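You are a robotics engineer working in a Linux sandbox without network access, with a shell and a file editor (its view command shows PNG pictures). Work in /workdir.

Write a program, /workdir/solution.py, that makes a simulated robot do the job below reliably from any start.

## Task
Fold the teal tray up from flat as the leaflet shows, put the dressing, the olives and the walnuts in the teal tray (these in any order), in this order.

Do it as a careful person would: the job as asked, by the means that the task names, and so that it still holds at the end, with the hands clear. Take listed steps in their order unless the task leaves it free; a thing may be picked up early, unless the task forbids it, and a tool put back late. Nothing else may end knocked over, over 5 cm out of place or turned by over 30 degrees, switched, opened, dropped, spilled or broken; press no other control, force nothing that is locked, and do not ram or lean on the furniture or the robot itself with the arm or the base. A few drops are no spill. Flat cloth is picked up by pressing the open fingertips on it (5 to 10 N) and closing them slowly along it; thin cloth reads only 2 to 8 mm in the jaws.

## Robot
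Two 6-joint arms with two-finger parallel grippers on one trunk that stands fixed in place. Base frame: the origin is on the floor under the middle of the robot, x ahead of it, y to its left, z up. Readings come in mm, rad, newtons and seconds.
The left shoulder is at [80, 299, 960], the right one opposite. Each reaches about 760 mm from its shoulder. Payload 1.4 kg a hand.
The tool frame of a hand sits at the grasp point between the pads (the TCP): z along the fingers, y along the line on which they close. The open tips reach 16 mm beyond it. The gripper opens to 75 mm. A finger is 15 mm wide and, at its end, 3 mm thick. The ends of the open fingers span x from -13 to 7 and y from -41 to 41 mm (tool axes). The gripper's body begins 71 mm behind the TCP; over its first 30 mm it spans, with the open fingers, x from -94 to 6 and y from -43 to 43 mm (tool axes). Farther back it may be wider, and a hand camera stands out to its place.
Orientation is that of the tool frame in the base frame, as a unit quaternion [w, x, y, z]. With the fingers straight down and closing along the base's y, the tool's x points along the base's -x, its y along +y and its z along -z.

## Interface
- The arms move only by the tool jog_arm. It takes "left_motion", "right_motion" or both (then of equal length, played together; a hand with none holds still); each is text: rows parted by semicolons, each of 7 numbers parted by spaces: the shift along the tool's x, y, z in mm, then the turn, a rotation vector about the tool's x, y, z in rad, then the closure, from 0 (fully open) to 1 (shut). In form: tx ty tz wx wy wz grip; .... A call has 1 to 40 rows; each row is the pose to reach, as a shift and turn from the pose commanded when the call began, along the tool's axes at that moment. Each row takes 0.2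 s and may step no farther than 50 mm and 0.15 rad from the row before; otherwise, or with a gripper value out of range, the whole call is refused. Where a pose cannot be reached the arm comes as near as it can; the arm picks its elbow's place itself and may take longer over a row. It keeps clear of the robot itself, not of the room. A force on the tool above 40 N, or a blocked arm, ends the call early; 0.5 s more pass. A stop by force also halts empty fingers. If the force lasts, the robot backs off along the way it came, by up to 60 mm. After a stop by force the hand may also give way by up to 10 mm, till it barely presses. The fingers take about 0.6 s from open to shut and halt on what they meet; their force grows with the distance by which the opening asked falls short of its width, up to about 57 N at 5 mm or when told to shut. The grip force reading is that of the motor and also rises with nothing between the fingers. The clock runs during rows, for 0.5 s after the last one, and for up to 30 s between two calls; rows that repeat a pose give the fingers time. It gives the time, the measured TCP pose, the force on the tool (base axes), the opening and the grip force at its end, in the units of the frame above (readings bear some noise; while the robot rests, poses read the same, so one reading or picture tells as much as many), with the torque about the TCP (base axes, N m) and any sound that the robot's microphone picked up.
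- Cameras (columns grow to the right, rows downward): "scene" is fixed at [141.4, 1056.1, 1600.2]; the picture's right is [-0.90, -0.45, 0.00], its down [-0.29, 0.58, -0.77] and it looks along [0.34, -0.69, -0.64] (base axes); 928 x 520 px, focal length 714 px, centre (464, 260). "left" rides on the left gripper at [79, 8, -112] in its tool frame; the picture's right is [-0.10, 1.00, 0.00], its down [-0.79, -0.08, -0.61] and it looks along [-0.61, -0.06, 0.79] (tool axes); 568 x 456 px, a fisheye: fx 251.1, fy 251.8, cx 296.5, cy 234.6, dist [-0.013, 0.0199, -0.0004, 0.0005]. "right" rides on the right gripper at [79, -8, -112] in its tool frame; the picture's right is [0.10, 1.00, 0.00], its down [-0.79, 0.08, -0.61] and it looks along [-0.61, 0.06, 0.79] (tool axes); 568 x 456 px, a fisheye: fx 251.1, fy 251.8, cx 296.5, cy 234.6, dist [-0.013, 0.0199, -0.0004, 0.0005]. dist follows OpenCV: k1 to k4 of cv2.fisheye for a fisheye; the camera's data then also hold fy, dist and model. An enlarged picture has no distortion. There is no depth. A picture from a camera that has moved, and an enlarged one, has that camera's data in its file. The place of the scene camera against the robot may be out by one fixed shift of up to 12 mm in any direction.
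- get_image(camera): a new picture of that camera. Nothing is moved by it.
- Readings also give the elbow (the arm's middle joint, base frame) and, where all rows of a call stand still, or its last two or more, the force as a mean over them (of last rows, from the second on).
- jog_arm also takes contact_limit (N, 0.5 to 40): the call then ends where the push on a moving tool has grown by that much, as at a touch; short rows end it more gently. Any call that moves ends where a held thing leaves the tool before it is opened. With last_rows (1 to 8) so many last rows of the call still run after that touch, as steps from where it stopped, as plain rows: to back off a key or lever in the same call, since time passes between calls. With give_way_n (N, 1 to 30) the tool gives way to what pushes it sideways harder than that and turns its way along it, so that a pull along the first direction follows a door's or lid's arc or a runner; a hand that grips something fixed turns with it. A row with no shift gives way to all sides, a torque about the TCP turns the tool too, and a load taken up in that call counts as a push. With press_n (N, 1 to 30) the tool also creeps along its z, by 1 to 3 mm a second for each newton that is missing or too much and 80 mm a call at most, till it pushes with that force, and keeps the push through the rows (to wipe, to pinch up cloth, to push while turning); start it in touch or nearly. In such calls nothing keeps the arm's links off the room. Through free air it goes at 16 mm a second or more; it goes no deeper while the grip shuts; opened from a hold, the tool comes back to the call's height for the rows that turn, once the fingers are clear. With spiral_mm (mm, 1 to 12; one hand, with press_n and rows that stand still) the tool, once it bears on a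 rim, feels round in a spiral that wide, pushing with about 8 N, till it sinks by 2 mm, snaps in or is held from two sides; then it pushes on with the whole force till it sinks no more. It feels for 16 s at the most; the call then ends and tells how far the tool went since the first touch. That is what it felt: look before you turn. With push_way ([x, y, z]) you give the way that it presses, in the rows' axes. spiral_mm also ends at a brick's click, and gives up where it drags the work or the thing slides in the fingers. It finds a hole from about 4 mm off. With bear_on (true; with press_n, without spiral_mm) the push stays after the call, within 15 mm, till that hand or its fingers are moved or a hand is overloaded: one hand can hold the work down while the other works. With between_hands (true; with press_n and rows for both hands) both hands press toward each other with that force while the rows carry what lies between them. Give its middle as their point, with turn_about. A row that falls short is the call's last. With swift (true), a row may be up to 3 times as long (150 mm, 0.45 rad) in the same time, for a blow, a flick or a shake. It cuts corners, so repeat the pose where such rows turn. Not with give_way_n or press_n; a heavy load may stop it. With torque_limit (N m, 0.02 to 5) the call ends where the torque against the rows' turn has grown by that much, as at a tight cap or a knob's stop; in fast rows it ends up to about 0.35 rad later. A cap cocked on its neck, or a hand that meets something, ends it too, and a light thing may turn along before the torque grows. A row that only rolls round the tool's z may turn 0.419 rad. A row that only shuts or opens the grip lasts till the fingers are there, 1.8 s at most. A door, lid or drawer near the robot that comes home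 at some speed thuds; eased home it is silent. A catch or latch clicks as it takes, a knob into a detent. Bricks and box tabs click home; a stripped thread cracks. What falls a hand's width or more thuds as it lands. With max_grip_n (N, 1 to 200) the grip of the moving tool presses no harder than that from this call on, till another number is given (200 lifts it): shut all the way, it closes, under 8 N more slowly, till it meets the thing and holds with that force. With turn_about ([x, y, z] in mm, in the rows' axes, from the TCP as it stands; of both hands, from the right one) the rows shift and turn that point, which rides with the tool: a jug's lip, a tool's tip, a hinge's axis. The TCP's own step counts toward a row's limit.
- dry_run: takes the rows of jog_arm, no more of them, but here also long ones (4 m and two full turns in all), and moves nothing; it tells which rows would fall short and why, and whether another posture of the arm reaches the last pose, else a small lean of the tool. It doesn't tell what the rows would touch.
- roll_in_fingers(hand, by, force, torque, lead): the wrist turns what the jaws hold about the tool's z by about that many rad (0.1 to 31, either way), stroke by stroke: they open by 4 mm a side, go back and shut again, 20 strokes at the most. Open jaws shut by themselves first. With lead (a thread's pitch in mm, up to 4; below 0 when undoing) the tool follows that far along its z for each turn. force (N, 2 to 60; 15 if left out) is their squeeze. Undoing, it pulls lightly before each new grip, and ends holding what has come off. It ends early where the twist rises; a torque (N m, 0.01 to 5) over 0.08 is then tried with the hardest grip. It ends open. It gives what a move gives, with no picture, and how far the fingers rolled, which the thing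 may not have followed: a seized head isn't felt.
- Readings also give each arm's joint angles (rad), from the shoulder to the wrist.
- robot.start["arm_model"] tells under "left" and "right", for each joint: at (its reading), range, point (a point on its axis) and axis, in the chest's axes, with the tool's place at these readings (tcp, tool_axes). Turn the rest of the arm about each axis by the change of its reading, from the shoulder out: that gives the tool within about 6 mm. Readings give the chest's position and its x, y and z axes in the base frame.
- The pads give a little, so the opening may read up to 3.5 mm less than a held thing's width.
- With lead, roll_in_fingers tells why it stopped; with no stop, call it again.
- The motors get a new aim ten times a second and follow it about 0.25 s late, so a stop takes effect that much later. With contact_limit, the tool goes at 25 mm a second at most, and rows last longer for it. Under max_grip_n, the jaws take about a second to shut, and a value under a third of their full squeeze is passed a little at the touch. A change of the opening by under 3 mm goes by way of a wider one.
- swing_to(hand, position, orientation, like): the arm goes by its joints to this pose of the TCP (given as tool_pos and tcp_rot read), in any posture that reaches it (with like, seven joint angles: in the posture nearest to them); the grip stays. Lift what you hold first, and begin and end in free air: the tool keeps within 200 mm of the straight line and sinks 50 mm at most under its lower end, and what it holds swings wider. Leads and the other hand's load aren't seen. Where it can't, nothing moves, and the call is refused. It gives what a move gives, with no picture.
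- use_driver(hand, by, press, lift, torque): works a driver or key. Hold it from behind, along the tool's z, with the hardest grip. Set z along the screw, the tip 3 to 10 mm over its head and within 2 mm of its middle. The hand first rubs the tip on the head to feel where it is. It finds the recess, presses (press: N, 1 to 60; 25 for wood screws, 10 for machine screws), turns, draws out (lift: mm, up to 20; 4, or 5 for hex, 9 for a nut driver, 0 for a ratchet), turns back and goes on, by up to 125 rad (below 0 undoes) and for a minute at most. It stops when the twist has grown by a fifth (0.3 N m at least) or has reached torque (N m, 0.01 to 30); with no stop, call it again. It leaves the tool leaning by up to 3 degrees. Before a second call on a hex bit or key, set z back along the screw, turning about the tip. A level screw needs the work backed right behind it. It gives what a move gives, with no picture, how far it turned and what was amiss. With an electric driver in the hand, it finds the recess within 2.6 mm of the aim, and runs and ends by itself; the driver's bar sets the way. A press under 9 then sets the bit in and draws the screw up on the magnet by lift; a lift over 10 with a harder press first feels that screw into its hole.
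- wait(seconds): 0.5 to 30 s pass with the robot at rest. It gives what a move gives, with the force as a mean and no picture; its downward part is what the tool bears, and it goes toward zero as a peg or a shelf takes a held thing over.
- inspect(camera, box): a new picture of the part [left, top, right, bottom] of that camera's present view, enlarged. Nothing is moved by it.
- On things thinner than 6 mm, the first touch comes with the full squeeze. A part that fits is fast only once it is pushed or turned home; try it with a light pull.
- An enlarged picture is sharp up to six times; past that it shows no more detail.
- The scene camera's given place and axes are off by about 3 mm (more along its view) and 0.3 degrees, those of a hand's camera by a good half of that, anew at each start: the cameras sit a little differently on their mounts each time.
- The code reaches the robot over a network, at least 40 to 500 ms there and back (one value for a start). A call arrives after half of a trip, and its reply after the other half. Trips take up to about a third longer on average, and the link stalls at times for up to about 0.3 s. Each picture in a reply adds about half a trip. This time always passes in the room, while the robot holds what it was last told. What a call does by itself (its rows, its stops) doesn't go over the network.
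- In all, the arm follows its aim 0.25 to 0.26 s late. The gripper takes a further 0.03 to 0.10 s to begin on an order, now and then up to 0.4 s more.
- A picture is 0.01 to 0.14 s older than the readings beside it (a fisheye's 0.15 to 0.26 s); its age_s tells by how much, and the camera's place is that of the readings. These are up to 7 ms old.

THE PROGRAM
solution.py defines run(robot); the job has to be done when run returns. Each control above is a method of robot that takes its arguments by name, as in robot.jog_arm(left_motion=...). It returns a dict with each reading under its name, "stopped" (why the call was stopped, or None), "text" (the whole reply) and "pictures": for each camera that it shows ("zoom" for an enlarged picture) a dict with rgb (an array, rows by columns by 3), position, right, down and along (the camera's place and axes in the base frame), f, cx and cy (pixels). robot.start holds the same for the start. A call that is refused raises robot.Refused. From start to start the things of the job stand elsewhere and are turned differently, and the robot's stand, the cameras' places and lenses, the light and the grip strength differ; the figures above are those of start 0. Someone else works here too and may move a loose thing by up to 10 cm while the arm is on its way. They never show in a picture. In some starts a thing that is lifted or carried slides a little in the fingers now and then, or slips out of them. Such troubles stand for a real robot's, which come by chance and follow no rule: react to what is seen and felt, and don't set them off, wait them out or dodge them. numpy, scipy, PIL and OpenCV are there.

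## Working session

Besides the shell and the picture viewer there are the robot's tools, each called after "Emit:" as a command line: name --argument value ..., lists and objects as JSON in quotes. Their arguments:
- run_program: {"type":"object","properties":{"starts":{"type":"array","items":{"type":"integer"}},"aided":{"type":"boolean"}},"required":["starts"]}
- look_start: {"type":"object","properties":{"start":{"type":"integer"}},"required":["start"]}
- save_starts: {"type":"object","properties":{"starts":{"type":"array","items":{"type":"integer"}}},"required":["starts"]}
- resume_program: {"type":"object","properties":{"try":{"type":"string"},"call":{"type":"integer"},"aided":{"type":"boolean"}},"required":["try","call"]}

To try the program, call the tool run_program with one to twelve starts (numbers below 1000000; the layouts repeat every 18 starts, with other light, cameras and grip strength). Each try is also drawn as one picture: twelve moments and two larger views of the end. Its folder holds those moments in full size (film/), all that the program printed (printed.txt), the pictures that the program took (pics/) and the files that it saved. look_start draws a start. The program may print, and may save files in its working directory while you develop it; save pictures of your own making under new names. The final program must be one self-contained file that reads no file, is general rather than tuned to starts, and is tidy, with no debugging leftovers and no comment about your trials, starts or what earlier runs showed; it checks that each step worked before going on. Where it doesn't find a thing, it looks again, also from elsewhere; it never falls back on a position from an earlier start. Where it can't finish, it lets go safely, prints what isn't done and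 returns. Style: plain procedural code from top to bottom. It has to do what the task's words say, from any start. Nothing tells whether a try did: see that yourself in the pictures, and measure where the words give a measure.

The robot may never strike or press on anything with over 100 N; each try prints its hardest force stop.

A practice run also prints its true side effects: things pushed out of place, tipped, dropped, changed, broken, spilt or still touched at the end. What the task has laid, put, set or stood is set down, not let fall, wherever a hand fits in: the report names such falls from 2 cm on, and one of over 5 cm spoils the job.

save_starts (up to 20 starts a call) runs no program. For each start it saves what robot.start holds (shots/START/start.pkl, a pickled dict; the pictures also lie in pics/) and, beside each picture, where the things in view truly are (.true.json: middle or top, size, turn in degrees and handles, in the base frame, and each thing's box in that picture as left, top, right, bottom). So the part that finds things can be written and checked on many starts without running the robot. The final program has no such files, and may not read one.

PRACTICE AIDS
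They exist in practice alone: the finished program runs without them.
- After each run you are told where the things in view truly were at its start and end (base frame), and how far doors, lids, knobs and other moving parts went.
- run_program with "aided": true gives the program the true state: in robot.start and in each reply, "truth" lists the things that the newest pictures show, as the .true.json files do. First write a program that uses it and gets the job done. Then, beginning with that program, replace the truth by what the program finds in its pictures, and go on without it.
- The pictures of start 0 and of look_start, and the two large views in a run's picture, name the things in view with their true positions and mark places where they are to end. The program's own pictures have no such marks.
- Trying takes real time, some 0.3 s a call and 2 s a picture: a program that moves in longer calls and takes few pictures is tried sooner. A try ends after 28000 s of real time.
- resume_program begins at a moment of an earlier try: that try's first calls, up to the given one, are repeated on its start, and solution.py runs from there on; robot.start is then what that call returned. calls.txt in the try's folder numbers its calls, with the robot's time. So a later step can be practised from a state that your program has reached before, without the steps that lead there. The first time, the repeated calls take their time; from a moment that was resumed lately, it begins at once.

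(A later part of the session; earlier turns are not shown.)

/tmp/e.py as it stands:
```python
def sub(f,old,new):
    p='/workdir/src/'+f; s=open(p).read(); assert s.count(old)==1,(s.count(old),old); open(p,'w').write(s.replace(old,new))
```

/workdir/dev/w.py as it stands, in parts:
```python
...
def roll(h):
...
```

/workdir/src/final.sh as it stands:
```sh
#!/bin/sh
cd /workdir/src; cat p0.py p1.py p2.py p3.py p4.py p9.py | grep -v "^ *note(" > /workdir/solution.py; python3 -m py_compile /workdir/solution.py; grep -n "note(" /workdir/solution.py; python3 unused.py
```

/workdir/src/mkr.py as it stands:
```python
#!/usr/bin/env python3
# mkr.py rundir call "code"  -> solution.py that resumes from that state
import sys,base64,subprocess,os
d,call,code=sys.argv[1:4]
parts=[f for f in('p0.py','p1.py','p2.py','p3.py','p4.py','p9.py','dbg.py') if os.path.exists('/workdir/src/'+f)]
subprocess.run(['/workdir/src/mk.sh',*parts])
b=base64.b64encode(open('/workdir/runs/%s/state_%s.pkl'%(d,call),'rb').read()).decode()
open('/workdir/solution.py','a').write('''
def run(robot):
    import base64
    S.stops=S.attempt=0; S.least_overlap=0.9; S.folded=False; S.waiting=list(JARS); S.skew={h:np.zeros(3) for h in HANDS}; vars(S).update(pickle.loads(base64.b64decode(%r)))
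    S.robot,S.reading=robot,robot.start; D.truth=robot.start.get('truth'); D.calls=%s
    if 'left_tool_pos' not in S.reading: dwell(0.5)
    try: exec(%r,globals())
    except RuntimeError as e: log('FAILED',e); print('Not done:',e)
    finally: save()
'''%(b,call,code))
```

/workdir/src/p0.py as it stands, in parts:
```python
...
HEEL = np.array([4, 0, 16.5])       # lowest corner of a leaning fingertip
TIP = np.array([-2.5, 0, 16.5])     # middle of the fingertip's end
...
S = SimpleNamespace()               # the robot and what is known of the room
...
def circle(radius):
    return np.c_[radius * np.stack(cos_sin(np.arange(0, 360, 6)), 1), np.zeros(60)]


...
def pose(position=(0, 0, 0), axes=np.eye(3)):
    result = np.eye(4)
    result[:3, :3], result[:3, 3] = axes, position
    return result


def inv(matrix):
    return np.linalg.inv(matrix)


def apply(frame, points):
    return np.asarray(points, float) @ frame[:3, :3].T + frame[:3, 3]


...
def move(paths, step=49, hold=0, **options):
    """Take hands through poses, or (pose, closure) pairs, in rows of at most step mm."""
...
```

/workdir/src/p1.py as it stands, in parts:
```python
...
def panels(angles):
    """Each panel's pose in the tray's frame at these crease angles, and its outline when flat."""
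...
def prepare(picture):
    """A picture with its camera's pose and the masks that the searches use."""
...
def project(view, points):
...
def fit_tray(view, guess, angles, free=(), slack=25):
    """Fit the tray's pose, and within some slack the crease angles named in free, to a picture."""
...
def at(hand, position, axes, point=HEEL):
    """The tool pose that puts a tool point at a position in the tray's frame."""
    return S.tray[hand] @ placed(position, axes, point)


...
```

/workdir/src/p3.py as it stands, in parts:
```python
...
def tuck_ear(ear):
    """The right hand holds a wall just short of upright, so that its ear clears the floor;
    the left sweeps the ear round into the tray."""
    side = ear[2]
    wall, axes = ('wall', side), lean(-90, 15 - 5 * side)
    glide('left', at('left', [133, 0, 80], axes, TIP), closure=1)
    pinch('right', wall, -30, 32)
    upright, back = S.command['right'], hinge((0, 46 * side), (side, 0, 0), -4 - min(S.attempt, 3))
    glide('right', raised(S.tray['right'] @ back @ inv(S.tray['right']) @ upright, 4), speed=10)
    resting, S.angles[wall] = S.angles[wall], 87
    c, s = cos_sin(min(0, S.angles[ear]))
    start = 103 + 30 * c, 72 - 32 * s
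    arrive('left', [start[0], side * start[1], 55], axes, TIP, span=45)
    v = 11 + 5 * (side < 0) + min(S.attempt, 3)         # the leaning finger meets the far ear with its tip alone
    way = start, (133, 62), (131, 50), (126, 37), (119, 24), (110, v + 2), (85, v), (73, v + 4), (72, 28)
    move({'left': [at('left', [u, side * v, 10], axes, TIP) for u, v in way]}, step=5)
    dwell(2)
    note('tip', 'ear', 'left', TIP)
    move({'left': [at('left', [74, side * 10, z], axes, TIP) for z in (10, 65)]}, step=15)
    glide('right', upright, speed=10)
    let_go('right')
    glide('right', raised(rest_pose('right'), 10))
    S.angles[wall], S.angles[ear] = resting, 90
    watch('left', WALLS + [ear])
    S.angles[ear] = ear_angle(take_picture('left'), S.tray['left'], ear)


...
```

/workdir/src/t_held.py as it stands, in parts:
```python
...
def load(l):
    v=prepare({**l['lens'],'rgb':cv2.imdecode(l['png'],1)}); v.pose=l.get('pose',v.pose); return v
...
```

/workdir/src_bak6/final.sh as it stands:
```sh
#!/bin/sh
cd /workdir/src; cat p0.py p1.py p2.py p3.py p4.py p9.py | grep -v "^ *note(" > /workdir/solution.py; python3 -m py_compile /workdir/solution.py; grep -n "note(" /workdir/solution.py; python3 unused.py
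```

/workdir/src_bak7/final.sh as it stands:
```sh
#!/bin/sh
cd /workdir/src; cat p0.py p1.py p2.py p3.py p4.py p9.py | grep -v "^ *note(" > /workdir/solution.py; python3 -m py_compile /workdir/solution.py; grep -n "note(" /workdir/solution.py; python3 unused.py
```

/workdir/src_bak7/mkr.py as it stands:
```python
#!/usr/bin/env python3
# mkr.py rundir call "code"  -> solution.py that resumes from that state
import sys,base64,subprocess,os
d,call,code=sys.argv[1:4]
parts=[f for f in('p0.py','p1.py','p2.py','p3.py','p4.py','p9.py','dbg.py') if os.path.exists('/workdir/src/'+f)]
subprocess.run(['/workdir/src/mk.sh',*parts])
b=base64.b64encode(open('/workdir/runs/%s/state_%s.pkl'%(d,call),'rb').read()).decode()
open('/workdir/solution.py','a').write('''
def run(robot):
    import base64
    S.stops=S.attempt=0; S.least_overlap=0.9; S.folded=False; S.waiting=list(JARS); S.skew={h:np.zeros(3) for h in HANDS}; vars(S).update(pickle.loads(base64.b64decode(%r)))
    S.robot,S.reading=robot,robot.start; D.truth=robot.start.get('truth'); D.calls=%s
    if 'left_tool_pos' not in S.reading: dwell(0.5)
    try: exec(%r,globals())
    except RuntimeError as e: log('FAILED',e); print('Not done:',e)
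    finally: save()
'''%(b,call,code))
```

View /tmp/m.png

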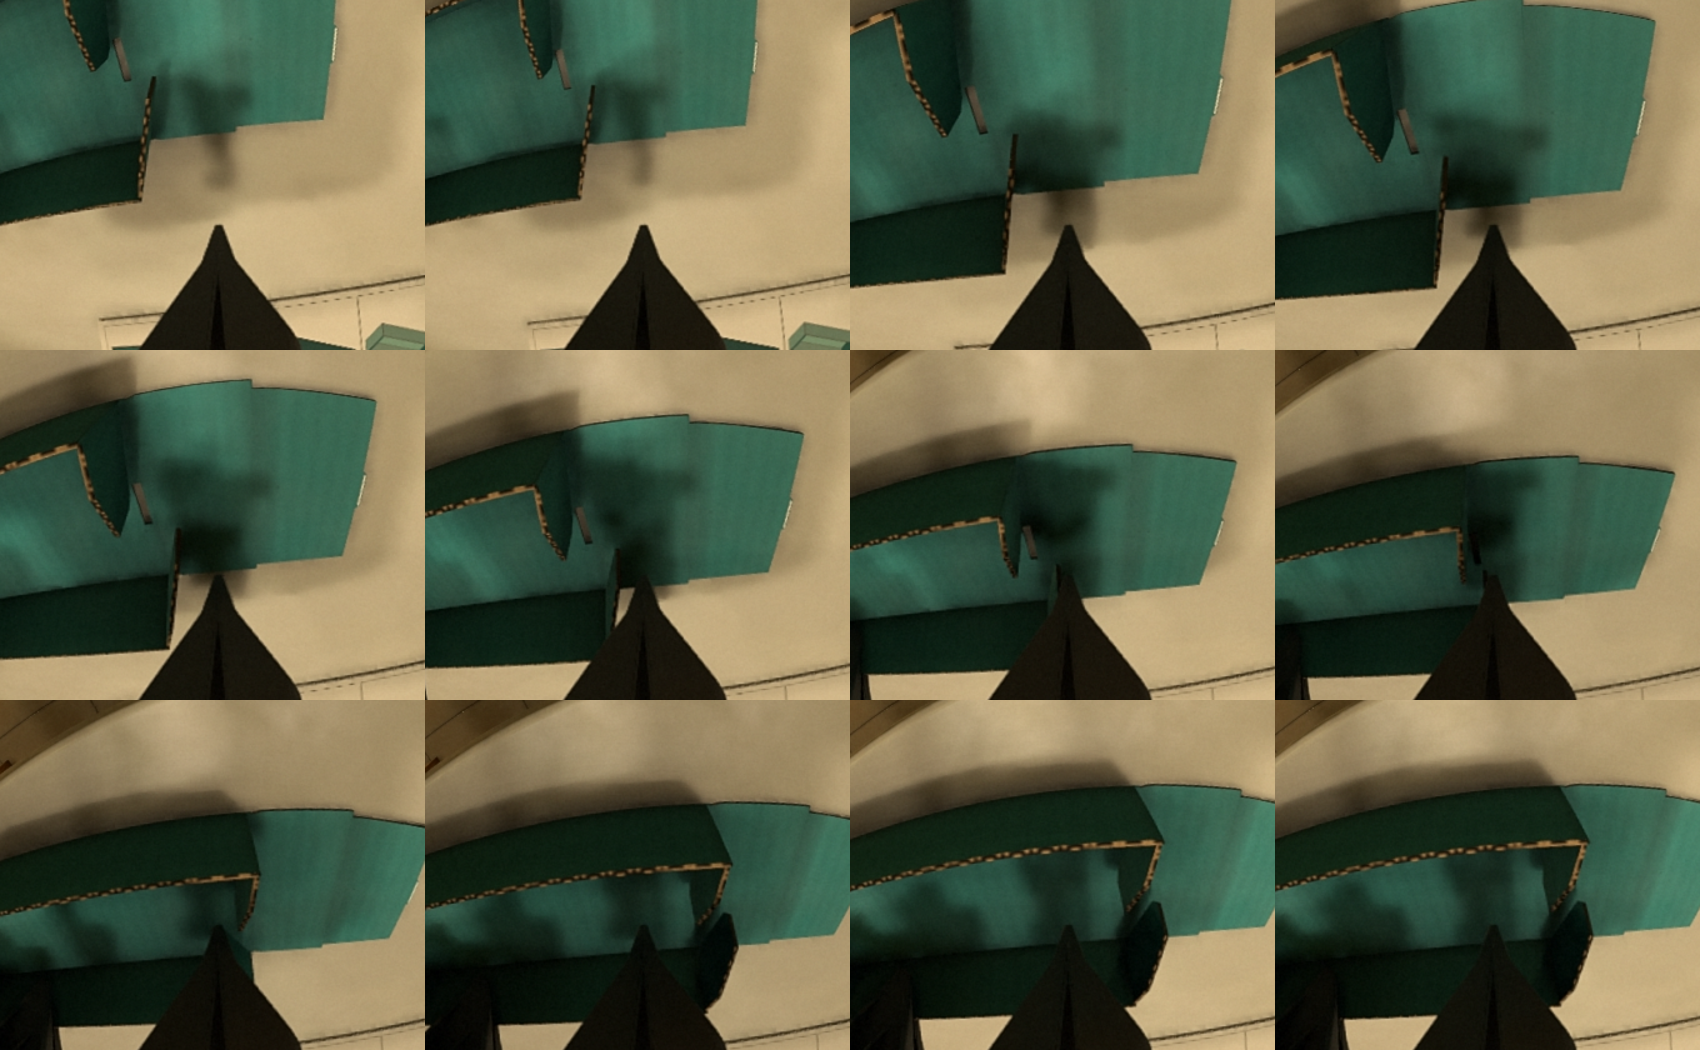

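```bash
cd /workdir && cat > /tmp/f.py <<'E'
import sys,json,pickle,numpy as np,cv2
src=''.join(open('/workdir/src/%s.py'%f).read() for f in('p0','p1','p2','p3','p4','p9'))
exec(src); np.set_printoptions(precision=1,suppress=True)
d='/workdir/runs/115_start512/'
L=pickle.load(open(d+'looks.pkl','rb'))
l=[x for x in L if x['hand']=='left' and x['call']==315][0]
cam_in_tool=inv(l['tool'])@l['pose']
raw=prepare(dict(l['lens'],rgb=cv2.imdecode(l['png'],1)))
T=raw.pose@inv(l['pose'])@l['fit']['tray']
print('look',apply(inv(l['fit']['tray'])@l['tool'],TIP),l['fit']['angles'])
ims=[]
for n,e in((344,72),(346,72),(348,72),(351,72),(353,72),(355,76),(357,88),(359,117),(361,72),(363,72)):
    j=json.load(open(d+'pics/%d_left.json'%n)); j['rgb']=cv2.imread(d+'pics/%d_left.png'%n)[...,::-1]
    v=prepare(j); a=dict(l['fit']['angles']); a['wall',-1]=83;a['wall',1]=86;a['ear',1,-1]=e;a['ear',1,1]=98
    f=fit_tray(v,T,a,[],3)
    tool=v.pose@inv(cam_in_tool)
    print(n,f.edges,round(f.overlap,2),apply(inv(T)@tool,TIP),apply(inv(f.tray)@tool,TIP),(inv(f.tray)@tool)[:3,2])
    im=cv2.resize(j['rgb'][...,::-1],None,fx=3,fy=3)
    for fr,o in panels(a):
        rim=np.linspace(o,np.roll(o,-1,0),8,endpoint=False,axis=1).reshape(-1,2)
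        cv2.polylines(im,[(project(v,apply(f.tray@fr,np.c_[rim,np.zeros(len(rim))]))*3+1).astype(np.int32)],True,(0,0,255),1)
    for p in(TIP,HEEL,TIP+[-7,0,0]): cv2.circle(im,tuple((project(v,apply(tool,p))*3+1).astype(int)),3,(0,255,255),-1)
    ims.append(im[330:830,620:1160])
cv2.imwrite('/tmp/m.png',np.vstack([np.hstack(ims[4:7]),np.hstack(ims[7:10])]))
E
python3 /tmp/f.py
```

```text
look [134.1 -72.1  52.4] {('wall', 1): np.float64(87.0606823974957), ('wall', -1): np.float64(85.92818179614969), ('ear', -1, -1): np.float64(95.00763647879322), ('ear', -1, 1): np.float64(80.0), ('ear', 1, -1): np.float64(70.13536312979686), ('ear', 1, 1): np.float64(94.99434391560665), ('outer', -1): 0.0, ('top', -1): 0.0, ('inner', -1): 0.0, ('outer', 1): 0.0, ('top', 1): 0.0, ('inner', 1): 0.0}
344 81 0.97 [134.1 -72.1  52.4] [134.8 -70.   55.1] [-0.  -0.3 -0.9]
346 96 0.97 [132.8 -67.8  12.7] [130.4 -67.7  15.3] [ 0.  -0.3 -0.9]
348 100 0.96 [131.8 -58.3  11.6] [129.8 -58.2  13.8] [ 0.  -0.3 -0.9]
351 102 0.96 [131.  -46.6  12.3] [128.9 -46.3  14.6] [ 0.  -0.3 -0.9]
353 71 0.92 [125.2 -33.2  13.2] [123.3 -27.5  17.9] [-0.1 -0.4 -0.9]
355 63 0.91 [117.2 -19.9  15.1] [117.  -13.6  18.3] [-0.1 -0.4 -0.9]
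357 111 0.95 [107.9 -14.7  15.5] [108.2 -13.2  17.9] [ 0.  -0.3 -0.9]
359 118 0.94 [ 85.6 -13.6  16.4] [ 87.4 -12.2  17.5] [ 0.  -0.3 -0.9]
361 99 0.93 [ 72.  -17.4  15.8] [ 73.  -15.5  17.1] [ 0.  -0.3 -0.9]
363 105 0.93 [ 71.3 -25.5  16. ] [ 71.7 -23.3  17.4] [ 0.  -0.3 -0.9]
```

View /tmp/m.png

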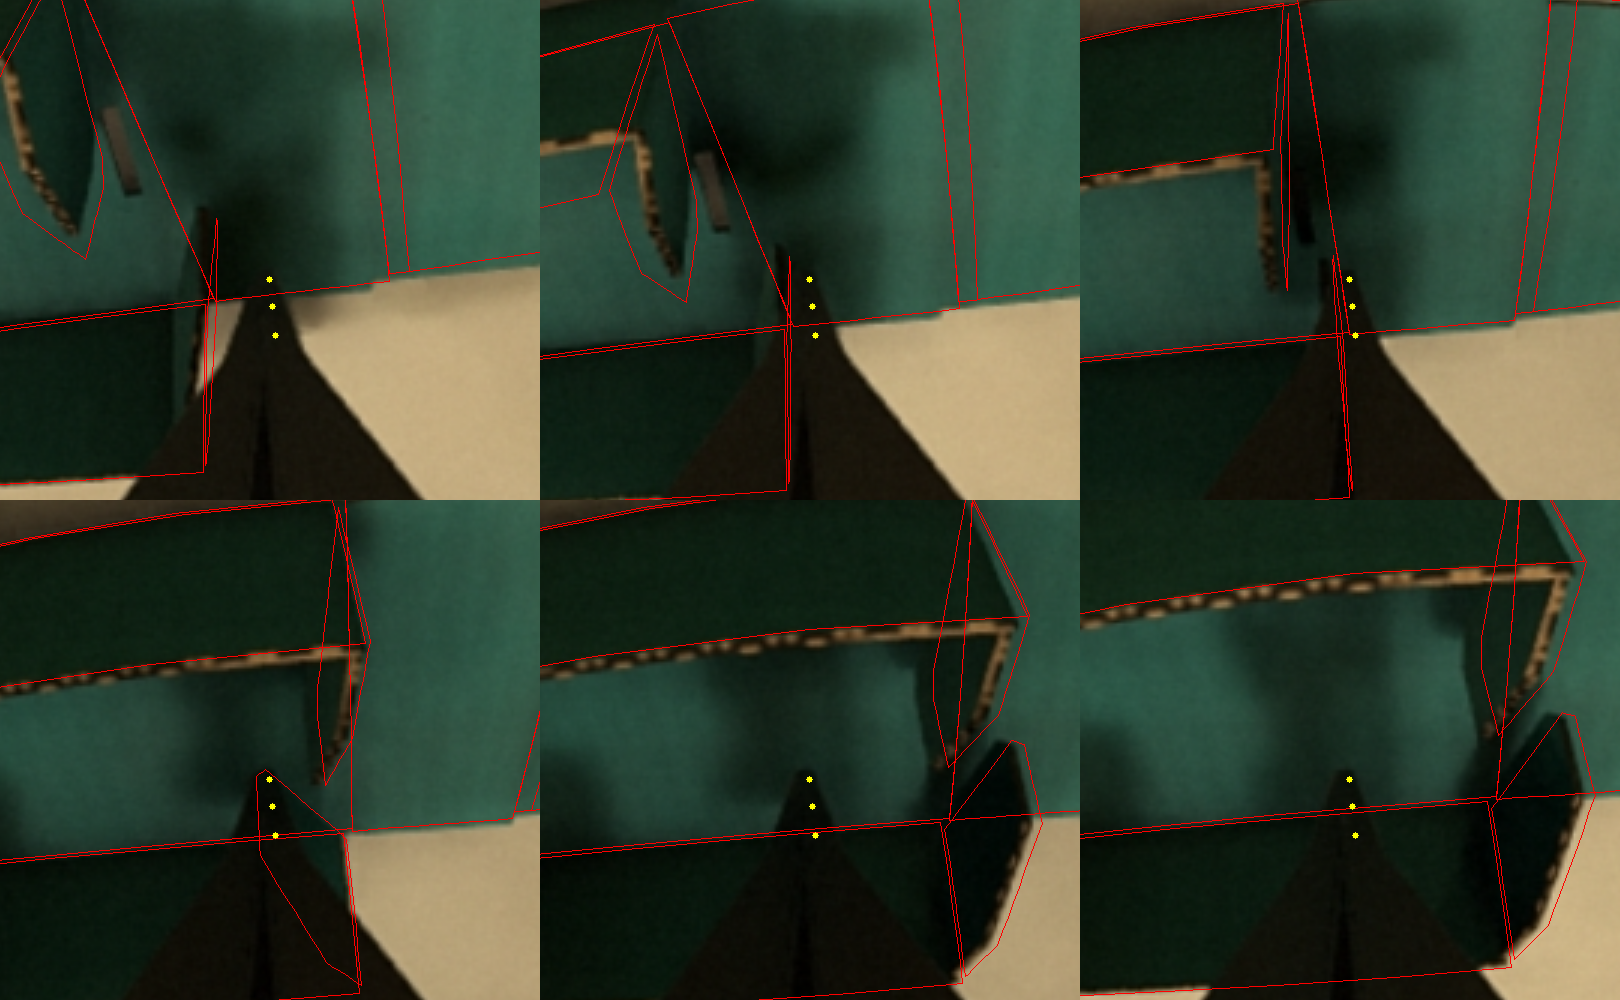

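```bash
cd /workdir/src && python3 - <<'E'
exec(open('/tmp/e.py').read())
sub('p3.py','''    v = 11 + 5 * (side < 0) + min(S.attempt, 3)         # the leaning finger meets the far ear with its tip alone
    way = start, (133, 62), (131, 50), (126, 37), (119, 24), (110, v + 2), (85, v), (73, v + 4), (72, 28)
    move({'left': [at('left', [u, side * v, 10], axes, TIP) for u, v in way]}, step=5)
''','''    closer = 2 * min(S.attempt, 2)
    wide = (11 if side > 0 else 20) + closer            # the leaning finger meets the far ear with its tip alone
    way = (start, (133, 62), (131, 50), (126, 37), (119, 24), (110, wide + 2), (85, wide), (73, wide + 4),
           (72, max(28, wide + 11)))
    move({'left': [at('left', [u, side * v, 10 - closer], axes, TIP) for u, v in way]}, step=5)
''')
E
python3 mkr.py 110_start512 299 "
S.command={h:measured(h) for h in HANDS}
S.angles['ear',1,-1]=70
look('left',WALLS,span=100); look('right',span=100); watch('left',WALLS)
VERBOSE=True; S.attempt=0
_move=move
def move(paths,step=49,**k):
    if step==5 and len(paths.get('left',()))>5:
        for p in paths['left']:
            _move({'left':[p]},step=5); note('tip','way','left',TIP)
        return True
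    return _move(paths,step,**k)
tuck_ear(('ear',1,-1)); note('step','',NEAR)
S.attempt=2
tuck_ear(('ear',1,-1)); note('step','',NEAR)
tuck_ear(('ear',1,1)); note('step','',NEAR)
"
```

```text
(no output)
```

Emit:
resume_program --try "109_start512" --call 280 --aided true

```text
start 512: the program ran to its end; ended at 795 s after 131 calls; force stops 0; side effects: none; picture: runs/116_start512/film.png
truly, at the start (base frame, mm): teal tray middle [460.0, 258.0, 741.0], turned -109.0 degrees; dressing middle [440.0, -151.0, 796.0], turned 12.0 degrees; teal tray inside top [463.0, 257.0, 742.0], turned -109.0 degrees; olives middle [512.0, -186.0, 790.0], turned 20.0 degrees; walnuts middle [584.0, -220.0, 783.0], turned 28.0 degrees; teal tray right front ear middle [358.0, 164.0, 741.0], turned to 0.0 degrees (shut 90.0, open 0.0); teal tray right outer wall middle [418.0, 138.0, 741.0], turned to 0.0 degrees (shut 90.0, open 0.0); teal tray right wall top middle [410.0, 116.0, 741.0], turned to -0.0 degrees (shut 90.0, open 0.0); teal tray right inner wall middle [403.0, 95.0, 741.0], turned to -0.0 degrees (shut 90.0, open 0.0); teal tray front wall middle [396.0, 280.0, 741.0], turned to -0.0 degrees (shut 90.0, open 0.0); teal tray right back ear middle [481.0, 121.0, 741.0], turned to 0.0 degrees (shut 90.0, open 0.0); teal tray back wall middle [523.0, 236.0, 741.0], turned to -0.0 degrees (shut 90.0, open 0.0); teal tray left front ear middle [438.0, 396.0, 741.0], turned to 0.0 degrees (shut 90.0, open 0.0); prep board middle [512.0, -186.0, 746.0], turned 64.0 degrees; teal tray left outer wall middle [501.0, 378.0, 741.0], turned to 0.0 degrees (shut 90.0, open 0.0); teal tray left wall top middle [509.0, 400.0, 741.0], turned to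 -0.0 degrees (shut 90.0, open 0.0)
truly, at the end (base frame, mm): teal tray middle [392.0, 137.0, 741.0], turned 78.0 degrees; dressing middle [440.0, -151.0, 796.0], turned 12.0 degrees; teal tray inside top [388.0, 138.0, 742.0], turned 78.0 degrees; olives middle [512.0, -186.0, 790.0], turned 20.0 degrees; walnuts middle [584.0, -220.0, 783.0], turned 28.0 degrees; teal tray right back ear middle [386.0, 240.0, 761.0], turned to 102.5 degrees (shut 90.0, open 0.0); teal tray right front ear middle [441.0, 230.0, 761.0], turned to 95.2 degrees (shut 90.0, open 0.0); teal tray left back ear middle [342.0, 40.0, 761.0], turned to 83.6 degrees (shut 90.0, open 0.0); teal tray left front ear middle [398.0, 33.0, 761.0], turned to 97.9 degrees (shut 90.0, open 0.0); teal tray right outer wall middle [419.0, 261.0, 741.0], turned to 0.4 degrees (shut 90.0, open 0.0); teal tray back wall middle [346.0, 147.0, 762.0], turned to 86.9 degrees (shut 90.0, open 0.0); teal tray left outer wall middle [365.0, 13.0, 741.0], turned to 0.3 degrees (shut 90.0, open 0.0); teal tray front wall middle [438.0, 127.0, 762.0], turned to 86.7 degrees (shut 90.0, open 0.0); teal tray right wall top middle [425.0, 284.0, 741.0], turned to 0.6 degrees (shut 90.0, open 0.0); teal tray left wall top middle [360.0, -10.0, 741.0], turned to 0.2 degrees (shut 90.0, open 0.0); teal tray right inner wall middle [429.0, 306.0, 742.0], turned to -0.0 degrees (shut 90.0, open 0.0)
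truly, parts that move: teal tray right front ear turns from 90 (shut) to 0 (open) degrees: 0 at the start, 0 to 161.6 on the way, 95.2 at the end; teal tray right outer wall turns from 90 (shut) to 0 (open) degrees: 0 at the start, 0 to 0.7 on the way, 0.4 at the end; teal tray right wall top turns from 90 (shut) to 0 (open) degrees: -0 at the start, -0 to 0.6 on the way, 0.6 at the end; teal tray right inner wall turns from 90 (shut) to 0 (open) degrees: -0 at the start, -0 to -0 on the way, -0 at the end; teal tray front wall turns from 90 (shut) to 0 (open) degrees: -0 at the start, -0 to 89.7 on the way, 86.7 at the end; teal tray right back ear turns from 90 (shut) to 0 (open) degrees: 0 at the start, 0 to 172 on the way, 102.5 at the end; teal tray back wall turns from 90 (shut) to 0 (open) degrees: -0 at the start, -0 to 89.1 on the way, 86.9 at the end; teal tray left front ear turns from 90 (shut) to 0 (open) degrees: 0 at the start, 0 to 98 on the way, 97.9 at the end
```

```bash
cd /workdir && grep -v look runs/116_start512/log.txt | cut -c1-140
```

```text
310 613s    pinch r [-30. -46.  13.] c [-30. -46.  13.] F [-1.  0.  1.] g 1.0 (385 141 y78 t0) W 89 86 |72 98 o1 t1 i-0 |98 84 o0 t0 i?
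317 624s    way l [134. -71.  12.] c [133. -72.  10.] F [-0.  1.  0.] g 0.0 (383 141 y79 t2) W 83 86 |72 98 o1 t1 i-0 |98 84 o0 t0 i-0
319 626s    way l [133. -61.  11.] c [133. -62.  10.] F [-1. -2. -1.] g 0.0 (383 141 y79 t2) W 83 86 |72 98 o1 t1 i-0 |98 84 o0 t0 i-0
321 628s    way l [132. -50.  10.] c [131. -50.  10.] F [ 1. -2. -0.] g 0.0 (383 141 y79 t2) W 83 86 |72 98 o1 t1 i-0 |98 84 o0 t0 i-0
323 630s    way l [126. -36.  10.] c [126. -37.  10.] F [ 1. -1. -2.] g 0.0 (383 141 y79 t2) W 83 86 |72 98 o1 t1 i-0 |98 84 o0 t0 i-0
325 632s    way l [119. -22.  11.] c [119. -24.  10.] F [ 0. -2. -1.] g 0.0 (384 141 y79 t2) W 83 86 |74 98 o1 t1 i-0 |98 84 o0 t0 i-0
327 634s    way l [109. -21.  10.] c [110. -22.  10.] F [ 1. -1.  0.] g 0.0 (384 141 y79 t2) W 83 86 |87 98 o1 t1 i-0 |98 84 o0 t0 i-0
329 637s    way l [ 87. -20.  12.] c [ 85. -20.  10.] F [1. 1. 0.] g 0.0 (384 141 y79 t2) W 83 86 |120 98 o1 t1 i-0 |98 84 o0 t0 i-0
331 639s    way l [ 74. -24.  11.] c [ 73. -24.  10.] F [1. 1. 0.] g 0.0 (384 141 y79 t2) W 83 86 |137 98 o1 t1 i-0 |98 84 o0 t0 i-0
333 641s    way l [ 73. -29.  10.] c [ 72. -31.  10.] F [-0.  4.  1.] g 0.0 (384 141 y78 t2) W 84 86 |144 98 o1 t1 i-0 |98 84 o0 t0 i-0
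335 644s    ear l [ 73. -29.  10.] c [ 72. -31.  10.] F [1. 1. 1.] g 0.0 (384 141 y78 t2) W 84 86 |144 98 o1 t1 i-0 |98 84 o0 t0 i-0
344 661s STEP ('wall', 1) est W 89 86 |85 95 o0 t0 i0 |95 80 o0 t0 i0 TRUE (384 140 y78 t0) W 87 86 |85 98 o1 t1 i-0 |98 84 o0 t0 i-0
353 678s    pinch r [-31. -45.  15.] c [-30. -46.  13.] F [0. 0. 1.] g 1.0 (386 139 y78 t0) W 90 86 |85 98 o1 t1 i-0 |98 84 o0 t0 i-0
360 690s    way l [134. -71.   8.] c [133. -72.   6.] F [0. 0. 1.] g 0.0 (387 140 y79 t2) W 83 86 |85 98 o1 t1 i-0 |98 84 o0 t0 i-0
362 692s    way l [133. -62.   6.] c [133. -62.   6.] F [ 0. -2. -1.] g 0.0 (387 140 y79 t2) W 83 86 |85 98 o1 t1 i-0 |98 84 o0 t0 i-0
364 694s    way l [131. -50.   7.] c [131. -50.   6.] F [-0. -2.  0.] g 0.0 (387 140 y79 t2) W 83 86 |85 98 o1 t1 i-0 |98 84 o0 t0 i-0
366 696s    way l [125. -36.   7.] c [126. -37.   6.] F [ 1. -2. -1.] g 0.0 (387 140 y79 t2) W 83 86 |85 98 o1 t1 i-0 |98 84 o0 t0 i-0
368 698s    way l [119. -23.   7.] c [119. -24.   6.] F [ 1. -0.  0.] g 0.0 (387 140 y79 t2) W 83 86 |85 98 o1 t1 i-0 |98 84 o0 t0 i-0
370 700s    way l [109. -26.   8.] c [110. -26.   6.] F [1. 1. 0.] g 0.0 (387 140 y79 t2) W 83 86 |87 98 o1 t1 i-0 |98 84 o0 t0 i-0
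372 702s    way l [ 85. -24.   6.] c [ 85. -24.   6.] F [ 0. -0. -0.] g 0.0 (386 140 y79 t2) W 83 86 |135 98 o0 t1 i-0 |98 84 o0 t0 i-0
374 704s    way l [ 75. -29.   8.] c [ 73. -28.   6.] F [ 1. -1. -1.] g 0.0 (386 140 y79 t1) W 83 86 |150 98 o0 t1 i-0 |98 84 o0 t0 i-0
376 706s    way l [ 72. -36.   8.] c [ 72. -35.   6.] F [-0.  3. -0.] g 0.0 (387 140 y79 t1) W 83 86 |162 98 o0 t1 i-0 |98 84 o0 t0 i-0
378 710s    ear l [ 72. -36.   8.] c [ 72. -35.   6.] F [-1.  1.  0.] g 0.0 (387 139 y79 t1) W 83 86 |162 98 o0 t1 i-0 |98 84 o0 t0 i-0
387 727s STEP ('wall', 1) est W 89 87 |100 95 o0 t0 i0 |95 80 o0 t0 i0 TRUE (388 138 y78 t0) W 87 86 |95 98 o0 t1 i-0 |98 84 o0 t0 i-0
396 744s    pinch r [-29.  45.  13.] c [-30.  47.  13.] F [-1.  0.  1.] g 1.0 (391 138 y78 t0) W 87 89 |95 98 o0 t1 i-0 |98 84 o0 t0 i-0
403 756s    way l [133.  73.   8.] c [133.  72.   6.] F [1. 1. 1.] g 0.0 (391 135 y77 t2) W 87 82 |95 98 o0 t1 i-0 |98 84 o0 t0 i-0
405 758s    way l [132.  62.   7.] c [133.  62.   6.] F [-0.  2.  1.] g 0.0 (391 135 y77 t2) W 87 82 |95 98 o0 t1 i-0 |98 84 o0 t0 i-0
407 760s    way l [130.  51.   7.] c [131.  50.   6.] F [1. 3. 1.] g 0.0 (391 135 y77 t2) W 87 81 |95 98 o0 t1 i-0 |98 84 o0 t0 i-0
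409 762s    way l [126.  37.   8.] c [126.  37.   6.] F [1. 1. 0.] g 0.0 (391 135 y77 t2) W 87 81 |95 98 o0 t1 i-0 |98 84 o0 t0 i-0
411 764s    way l [118.  24.   6.] c [119.  24.   6.] F [-1.  2.  1.] g 0.0 (391 135 y78 t2) W 87 81 |95 98 o0 t1 i-0 |98 84 o0 t0 i-0
413 766s    way l [110.  18.   7.] c [110.  17.   6.] F [ 0.  2. -1.] g 0.0 (391 136 y77 t2) W 87 81 |95 102 o0 t1 i-0 |98 84 o0 t0 i-0
415 768s    way l [85. 16.  7.] c [85. 15.  6.] F [0. 1. 0.] g 0.0 (391 136 y78 t2) W 87 81 |95 148 o0 t1 i-0 |98 84 o0 t0 i-0
417 771s    way l [73. 20.  5.] c [73. 19.  6.] F [1. 0. 0.] g 0.0 (391 136 y78 t2) W 87 81 |95 163 o0 t1 i-0 |98 84 o0 t0 i-0
419 772s    way l [71. 26.  6.] c [72. 28.  6.] F [ 0. -3. -2.] g 0.0 (390 136 y78 t2) W 87 81 |95 172 o0 t1 i-0 |98 84 o0 t0 i-0
421 776s    ear l [71. 26.  5.] c [72. 28.  6.] F [ 2. -2. -1.] g 0.0 (390 136 y78 t2) W 87 81 |95 172 o0 t1 i-0 |98 84 o0 t0 i-0
430 794s STEP ('wall', 1) est W 89 87 |100 105 o0 t0 i0 |95 80 o0 t0 i0 TRUE (392 137 y78 t0) W 87 87 |95 102 o0 t1 i-0 |98 84 o0 t0 i-0
```

```bash
cd /workdir && grep -B3 -A3 '!' runs/110_start515/log.txt | grep -v click | grep -B3 -A3 '!' | cut -c1-200 | head -40; cat src/p4.py
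```

```text
5 7s slide [ -56. -197.   -0.] 13.434040341458129 (461 333 y79 t0) W -0 -0
7 8s    look l 238 0.96  d1 [ -0.   1. 109.] [0. 3.] 
9 11s    look l 224 0.98  d2 [ 0. -2. 17.] [0. 3.] 
11 17s   ! ['stopped in row 17 (left hand): the force on the tool passed its limit at 40 N (the readings are from after the stop); the commanded pose is now the me']
11 17s short {'left': array([-27., -88.,   0.])} [[-0.8, 0.4, 3.2]] (435 256 y78 t0) W 1 0
14 22s    look l 202 0.97  d113 [-113.    7.  110.] [0. 3.] 
16 24s    look l 237 0.96  d7 [ -6.  -0. 111.] [1. 3.] 
# ------------------------------------------------------------------ the jars

def over_spot(name, u, height, tilt):
    """The right hand's pose when the jar it holds is at a height over its spot in the tray."""
    return at('right', [u, 0, CARD + JARS[name] - GRASP + height], lean(-10, tilt), HOLD)


def jar_azimuth(lid):
    """The way the right hand leans at a jar: from its shoulder, but close to that with the camera aside."""
    return azimuth_to('right', lid) + np.interp(distance_to('right', lid), (260, 380), (45, 0))


def jar_tilt(name, lid, u):
    """The least tilt at which the right hand can both take a jar and set it in the tray."""
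    for tilt in range(24, 60, 3):
        taking = pose(lid - [0, 0, GRASP], lean(jar_azimuth(lid), tilt))
        if all(in_reach('right', target) for target in (taking, raised(taking, 50), over_spot(name, u, 50, tilt))):
            break
    return tilt


def sight_jar(name, lid, u, back, up):
    """Home in on a jar from behind and above it; gives where its lid is, or None if that is not seen."""
    for _ in range(4):
        tilt, azimuth = jar_tilt(name, lid, u), jar_azimuth(lid)
        lookout = pose(lid + [*-back * vec(*cos_sin(azimuth)), up - GRASP], lean(azimuth, tilt))
        glide('right', lifted('right', max(0, lookout[2, 3] - S.command['right'][2, 3])), lookout, closure=0.04)
        S.command['right'] = measured('right')
        view = take_picture('right')
        expected, lid = lid, find_lid(view, name, lid[2] - JARS[name])
        note('jar', name, view, expected, lid)
        if lid is None or np.linalg.norm(lid - expected) < up / 3:
            break
    return lid


def take_jar(name, lid, u):
    """Grip a jar; gives the hand's tilt, or None if it holds nothing."""
    roughly = sight_jar(name, lid, u, 70, 110)
    if roughly is None:
        return None
    for back, up in ((55, 50), (70, 80)):
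        lid = sight_jar(name, roughly, u, back, up)
        if lid is not None:
            tilt = jar_tilt(name, lid, u)
            S.held, S.grasp = name, placed(lid - [0, 0, GRASP], lean(jar_azimuth(lid), tilt), HOLD)
            glide('right', S.grasp, speed=25)
            set_fingers('right', 1, hold=5, max_grip_n=40)
            note('grip', name)
            return tilt if holding_jar() else None
    return None


def lower_jar(entry, goal):
    """Bring the held jar down over an entry and on to a goal; True if it is borne no higher than that."""
    if not (glide('right', raised(entry, 70), raised(entry, 22), raised(goal, 12), speed=25) and holding_jar()):
        return False
    down = S.command['right'][:3, :3].T @ [0, 0, -1]
    move({'right': [S.command['right']]}, hold=10, press_n=4, push_way=down.round(3).tolist())
    S.command['right'] = measured('right')
    return (S.command['right'] - goal)[2, 3] < 25


def release_jar():
    set_fingers('right', min(0.18, S.closure['right']), hold=3)
    glide('right', lifted('right', 45), lifted('right', 100), speed=30)


def set_jar_in(name, u, tilt):
    """Carry the held jar over the tray and stand it on its spot, unless it is lost on the way.

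    A jar for the far half goes in where there is room and is moved up, to leave room for the next."""
    run_in = 28 * (u > 0)
    for height in (110, 110, 150, 110, 190, 110):
        before, lookout = S.tray['right'], over_spot(name, -25 - 1.8 * tilt, height, tilt)
        glide('right', lifted('right', max(0, lookout[2, 3] + 12 - S.command['right'][2, 3])), speed=30)
        if holding_jar():
            glide('right', lookout, speed=35)
        note('grip', name)
        if not holding_jar():
            return
        if look('right', span=150) and gap_between(before, S.tray['right'])[0] < 40:
            goal = over_spot(name, u, 0, tilt)
            if lower_jar(over_spot(name, u - run_in, 0, tilt), goal):
                return
            on_wall = (measured('right') - goal)[2, 3] < 50         # or else on the last jar's lid
            u += 12 if on_wall and u < 0 else -12
    raise RuntimeError('the %s found no room in the tray' % name)


def fill_tray():
    """Stand the jars in the tray, the nearest first and from the far end on."""
    glide('left', lifted('left', 60), pose([280, 400, 980], lean(0, 10)))
    for _ in range(10):
        lids = survey_jars()
        seen = [name for name in S.waiting if name in lids]
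        if not seen:
            break
        name = min(seen, key=lambda name: distance_to('right', lids[name]))
        u = SPOTS[-len(S.waiting)]
        note('mark', name)
        tilt = take_jar(name, lids[name], u)
        if tilt:
            set_jar_in(name, u, tilt)
        note('grip', name)
        release_jar()
    require(not S.waiting, 'not every jar was found and seen to stand in the tray')
    park_right()
```

```bash
cd /workdir && src/final.sh; cp solution.py solution_v117.py; grep -n "note(\|truth\|pickle" solution.py; diff solution_v109.py solution.py
```

```text
unused top set()
glide undefined {'closure', 'speed'}
1328 lines; longest 118 []
922c922
<         z = max(42 * s - np.interp(angle, (start, start + 15, 70, 85), (15, 10, 10, 14)), 5)
---
>         z = max(42 * s - np.interp(angle, (start, min(start + 15, 69), 70, 85), (15, 10, 10, 14)), 5)
935a936
>     down = 3.5 * (side > 0) + min(S.attempt, 2)                 # keeps the tip from riding over the rim
937c938
<           + [push(*contact(angle), 8.5) for angle in np.arange(start, 86, 3)]})
---
>           + [push(*contact(angle), 8.5, np.interp(angle, (35, 70), (0, down))) for angle in np.arange(start, 86, 3)]})
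1062,1063c1063,1067
<     way = start, (133, 62), (131, 50), (126, 37), (119, 24), (110, 14), (85, 11), (72, 14), (72, 28)
<     move({'left': [at('left', [u, side * v, 10], axes, TIP) for u, v in way]}, step=5)
---
>     closer = 2 * min(S.attempt, 2)
>     wide = (11 if side > 0 else 20) + closer            # the leaning finger meets the far ear with its tip alone
>     way = (start, (133, 62), (131, 50), (126, 37), (119, 24), (110, wide + 2), (85, wide), (73, wide + 4),
>            (72, max(28, wide + 11)))
>     move({'left': [at('left', [u, side * v, 10 - closer], axes, TIP) for u, v in way]}, step=5)
```

Emit:
run_program --starts '[516,517,518,519,520,521,530,533,534,535,536,537]'

```text
start 516: the program ran to its end; ended at 780 s after 416 calls; force stops 0; side effects: none; picture: runs/117_start516/film.png
truly, at the start (base frame, mm): teal tray middle [459.0, 199.0, 741.0], turned 102.0 degrees; dressing middle [464.0, -181.0, 796.0], turned -150.0 degrees; teal tray inside top [455.0, 198.0, 742.0], turned 102.0 degrees; olives middle [385.0, -170.0, 790.0], turned -142.0 degrees; walnuts middle [306.0, -159.0, 783.0], turned -134.0 degrees; prep board middle [385.0, -170.0, 746.0], turned -98.0 degrees; teal tray left back ear middle [420.0, 65.0, 741.0], turned to 0.0 degrees (shut 90.0, open 0.0); teal tray left inner wall middle [494.0, 29.0, 741.0], turned to -0.0 degrees (shut 90.0, open 0.0); teal tray left wall top middle [490.0, 52.0, 741.0], turned to -0.0 degrees (shut 90.0, open 0.0); teal tray back wall middle [393.0, 185.0, 741.0], turned to -0.0 degrees (shut 90.0, open 0.0); teal tray left outer wall middle [485.0, 74.0, 741.0], turned to 0.0 degrees (shut 90.0, open 0.0); teal tray right back ear middle [370.0, 305.0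, 741.0], turned to 0.0 degrees (shut 90.0, open 0.0); teal tray left front ear middle [548.0, 92.0, 741.0], turned to 0.0 degrees (shut 90.0, open 0.0); teal tray right outer wall middle [433.0, 323.0, 741.0], turned to 0.0 degrees (shut 90.0, open 0.0); teal tray right wall top middle [428.0, 346.0, 741.0], turned to -0.0 degrees (shut 90.0, open 0.0); teal tray front wall middle [525.0, 212.0, 741.0], turned to -0.0 degrees (shut 90.0, open 0.0)
truly, at the end (base frame, mm): teal tray middle [365.0, 139.0, 741.0], turned 76.0 degrees; dressing middle [348.0, 86.0, 786.0], turned -100.0 degrees; teal tray inside top [361.0, 140.0, 742.0], turned 76.0 degrees; olives middle [362.0, 157.0, 780.0], turned -107.0 degrees; walnuts middle [377.0, 208.0, 773.0], turned -134.0 degrees; prep board middle [385.0, -170.0, 746.0], turned -98.0 degrees; teal tray right wall top middle [391.0, 240.0, 783.0], turned to 91.5 degrees (shut 90.0, open 0.0); teal tray right outer wall middle [391.0, 242.0, 762.0], turned to 89.3 degrees (shut 90.0, open 0.0); teal tray right inner wall middle [390.0, 237.0, 762.0], turned to 87.5 degrees (shut 90.0, open 0.0); teal tray left wall top middle [340.0, 39.0, 783.0], turned to 91.3 degrees (shut 90.0, open 0.0); teal tray left outer wall middle [339.0, 37.0, 762.0], turned to 89.3 degrees (shut 90.0, open 0.0); teal tray left inner wall middle [340.0, 42.0, 762.0], turned to 87.8 degrees (shut 90.0, open 0.0); teal tray left back ear middle [314.0, 46.0, 760.0], turned to 89.4 degrees (shut 90.0, open 0.0); teal tray back wall middle [321.0, 151.0, 762.0], turned to 90.1 degrees (shut 90.0, open 0.0); teal tray front wall middle [410.0, 128.0, 762.0], turned to 90.7 degrees (shut 90.0, open 0.0)
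truly, parts that move: teal tray left back ear turns from 90 (shut) to 0 (open) degrees: 0 at the start, -27.8 to 172 on the way, 89.4 at the end; teal tray left inner wall turns from 90 (shut) to 0 (open) degrees: -0 at the start, -0 to 107.7 on the way, 87.8 at the end; teal tray left wall top turns from 90 (shut) to 0 (open) degrees: -0 at the start, -0 to 103.4 on the way, 91.3 at the end; teal tray back wall turns from 90 (shut) to 0 (open) degrees: -0 at the start, -0.1 to 148.6 on the way, 90.1 at the end; teal tray left outer wall turns from 90 (shut) to 0 (open) degrees: 0 at the start, -0.1 to 90.7 on the way, 89.3 at the end; teal tray right back ear turns from 90 (shut) to 0 (open) degrees: 0 at the start, -27.8 to 158.4 on the way, 89.4 at the end; teal tray left front ear turns from 90 (shut) to 0 (open) degrees: 0 at the start, -25 to 161.6 on the way, 89.4 at the end; teal tray right outer wall turns from 90 (shut) to 0 (open) degrees: 0 at the start, 0 to 90.7 on the way, 89.3 at the end

start 517: the program ran to its end; ended at 846 s after 433 calls; force stops 0; side effects: none; picture: runs/117_start517/film.png
truly, at the start (base frame, mm): teal tray middle [405.0, 236.0, 741.0], turned -121.0 degrees; dressing middle [511.0, -84.0, 796.0], turned -60.0 degrees; teal tray inside top [408.0, 234.0, 742.0], turned -121.0 degrees; olives middle [499.0, -163.0, 790.0], turned -52.0 degrees; walnuts middle [487.0, -242.0, 783.0], turned -44.0 degrees; teal tray front wall middle [348.0, 271.0, 741.0], turned to -0.0 degrees (shut 90.0, open 0.0); teal tray right front ear middle [285.0, 165.0, 741.0], turned to 0.0 degrees (shut 90.0, open 0.0); teal tray right outer wall middle [339.0, 127.0, 741.0], turned to 0.0 degrees (shut 90.0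, open 0.0); teal tray right wall top middle [327.0, 108.0, 741.0], turned to -0.0 degrees (shut 90.0, open 0.0); teal tray back wall middle [462.0, 201.0, 741.0], turned to -0.0 degrees (shut 90.0, open 0.0); teal tray right inner wall middle [315.0, 88.0, 741.0], turned to -0.0 degrees (shut 90.0, open 0.0); teal tray right back ear middle [397.0, 97.0, 741.0], turned to 0.0 degrees (shut 90.0, open 0.0); teal tray left front ear middle [413.0, 374.0, 741.0], turned to 0.0 degrees (shut 90.0, open 0.0); teal tray left outer wall middle [471.0, 344.0, 741.0], turned to 0.0 degrees (shut 90.0, open 0.0); teal tray left wall top middle [484.0, 364.0, 741.0], turned to -0.0 degrees (shut 90.0, open 0.0); teal tray left back ear middle [525.0, 306.0, 741.0], turned to 0.0 degrees (shut 90.0, open 0.0)
truly, at the end (base frame, mm): teal tray middle [359.0, 153.0, 741.0], turned -103.0 degrees; dressing middle [347.0, 104.0, 786.0], turned -21.0 degrees; teal tray inside top [363.0, 152.0, 742.0], turned -103.0 degrees; olives middle [364.0, 169.0, 780.0], turned -4.0 degrees; walnuts middle [377.0, 218.0, 773.0], turned 14.0 degrees; teal tray left wall top middle [383.0, 254.0, 783.0], turned to 91.8 degrees (shut 90.0, open 0.0); teal tray left outer wall middle [383.0, 256.0, 762.0], turned to 89.3 degrees (shut 90.0, open 0.0); teal tray left inner wall middle [382.0, 251.0, 762.0], turned to 87.2 degrees (shut 90.0, open 0.0); teal tray right wall top middle [335.0, 52.0, 783.0], turned to 89.7 degrees (shut 90.0, open 0.0); prep board middle [499.0, -163.0, 746.0], turned -8.0 degrees; teal tray front wall middle [314.0, 163.0, 762.0], turned to 89.7 degrees (shut 90.0, open 0.0); teal tray right outer wall middle [334.0, 50.0, 762.0], turned to 89.3 degrees (shut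 90.0, open 0.0); teal tray right back ear middle [361.0, 46.0, 760.0], turned to 89.4 degrees (shut 90.0, open 0.0); teal tray right inner wall middle [336.0, 55.0, 763.0], turned to 89.3 degrees (shut 90.0, open 0.0); teal tray back wall middle [404.0, 142.0, 762.0], turned to 90.4 degrees (shut 90.0, open 0.0)
truly, parts that move: teal tray front wall turns from 90 (shut) to 0 (open) degrees: -0 at the start, -0.1 to 144.4 on the way, 89.7 at the end; teal tray right front ear turns from 90 (shut) to 0 (open) degrees: 0 at the start, -14.6 to 165.6 on the way, 89.3 at the end; teal tray right outer wall turns from 90 (shut) to 0 (open) degrees: 0 at the start, -0.1 to 90.7 on the way, 89.3 at the end; teal tray right wall top turns from 90 (shut) to 0 (open) degrees: -0 at the start, -0 to 101.3 on the way, 89.7 at the end; teal tray back wall turns from 90 (shut) to 0 (open) degrees: -0 at the start, -0 to 163 on the way, 90.4 at the end; teal tray right inner wall turns from 90 (shut) to 0 (open) degrees: -0 at the start, -0 to 105.2 on the way, 89.3 at the end; teal tray right back ear turns from 90 (shut) to 0 (open) degrees: 0 at the start, -78.3 to 165.7 on the way, 89.4 at the end; teal tray left front ear turns from 90 (shut) to 0 (open) degrees: 0 at the start, -14.6 to 162.2 on the way, 89.3 at the end

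start 518: the program ran to its end; ended at 894 s after 435 calls; force stops 1, the hardest at 40 N; side effects: none; picture: runs/117_start518/film.png
truly, at the start (base frame, mm): teal tray middle [371.0, -4.0, 741.0], turned -76.0 degrees; dressing middle [418.0, -269.0, 796.0], turned -73.0 degrees; teal tray inside top [375.0, -3.0, 742.0], turned -76.0 degrees; olives middle [389.0, -344.0, 790.0], turned -65.0 degrees; walnuts middle [360.0, -418.0, 783.0], turned -57.0 degrees; teal tray front wall middle [306.0, -20.0, 741.0], turned to -0.0 degrees (shut 90.0, open 0.0); teal tray left front ear middle [277.0, 99.0, 741.0], turned to 0.0 degrees (shut 90.0, open 0.0); teal tray right front ear middle [338.0, -139.0, 741.0], turned to 0.0 degrees (shut 90.0, open 0.0); teal tray left outer wall middle [340.0, 119.0, 741.0], turned to 0.0 degrees (shut 90.0, open 0.0); prep board middle [389.0, -344.0, 746.0], turned -21.0 degrees; teal tray back wall middle [436.0, 13.0, 741.0], turned to -0.0 degrees (shut 90.0, open 0.0); teal tray left wall top middle [334.0, 142.0, 741.0], turned to -0.0 degrees (shut 90.0, open 0.0); teal tray right outer wall middle [402.0, -127.0, 741.0], turned to 0.0 degrees (shut 90.0, open 0.0); teal tray left inner wall middle [328.0, 164.0, 741.0], turned to -0.0 degrees (shut 90.0, open 0.0); teal tray right wall top middle [408.0, -150.0, 741.0], turned to -0.0 degrees (shut 90.0, open 0.0); teal tray left back ear middle [404.0, 131.0, 741.0], turned to 0.0 degrees (shut 90.0, open 0.0)
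truly, at the end (base frame, mm): teal tray middle [369.0, 152.0, 741.0], turned -100.0 degrees; dressing middle [357.0, 100.0, 786.0], turned -3.0 degrees; teal tray inside top [372.0, 151.0, 742.0], turned -100.0 degrees; olives middle [365.0, 167.0, 780.0], turned 2.0 degrees; walnuts middle [372.0, 222.0, 773.0], turned 21.0 degrees; teal tray left wall top middle [386.0, 254.0, 783.0], turned to 88.3 degrees (shut 90.0, open 0.0); teal tray left outer wall middle [387.0, 256.0, 762.0], turned to 89.3 degrees (shut 90.0, open 0.0); teal tray left inner wall middle [386.0, 251.0, 763.0], turned to 90.7 degrees (shut 90.0, open 0.0); prep board middle [389.0, -344.0, 746.0], turned -21.0 degrees; teal tray right wall top middle [351.0, 50.0, 783.0], turned to 89.7 degrees (shut 90.0, open 0.0); teal tray right outer wall middle [350.0, 48.0, 762.0], turned to 89.3 degrees (shut 90.0, open 0.0); teal tray right inner wall middle [351.0, 53.0, 763.0], turned to 89.3 degrees (shut 90.0, open 0.0); teal tray front wall middle [323.0, 160.0, 762.0], turned to 89.4 degrees (shut 90.0, open 0.0); teal tray back wall middle [414.0, 144.0, 762.0], turned to 90.5 degrees (shut 90.0, open 0.0)
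truly, parts that move: teal tray front wall turns from 90 (shut) to 0 (open) degrees: -0 at the start, -0.1 to 149.1 on the way, 89.4 at the end; teal tray left front ear turns from 90 (shut) to 0 (open) degrees: 0 at the start, -27.7 to 170.8 on the way, 89.3 at the end; teal tray right front ear turns from 90 (shut) to 0 (open) degrees: 0 at the start, -27.7 to 165.9 on the way, 89.3 at the end; teal tray left outer wall turns from 90 (shut) to 0 (open) degrees: 0 at the start, 0 to 90.8 on the way, 89.3 at the end; teal tray back wall turns from 90 (shut) to 0 (open) degrees: -0 at the start, -0 to 145.2 on the way, 90.5 at the end; teal tray left wall top turns from 90 (shut) to 0 (open) degrees: -0 at the start, -0 to 103.3 on the way, 88.3 at the end; teal tray right outer wall turns from 90 (shut) to 0 (open) degrees: 0 at the start, -0.1 to 90.7 on the way, 89.3 at the end; teal tray left inner wall turns from 90 (shut) to 0 (open) degrees: -0 at the start, -0 to 107.1 on the way, 90.7 at the end

start 519: the program ran to its end; ended at 842 s after 434 calls; force stops 1, the hardest at 46 N; side effects: none; picture: runs/117_start519/film.png
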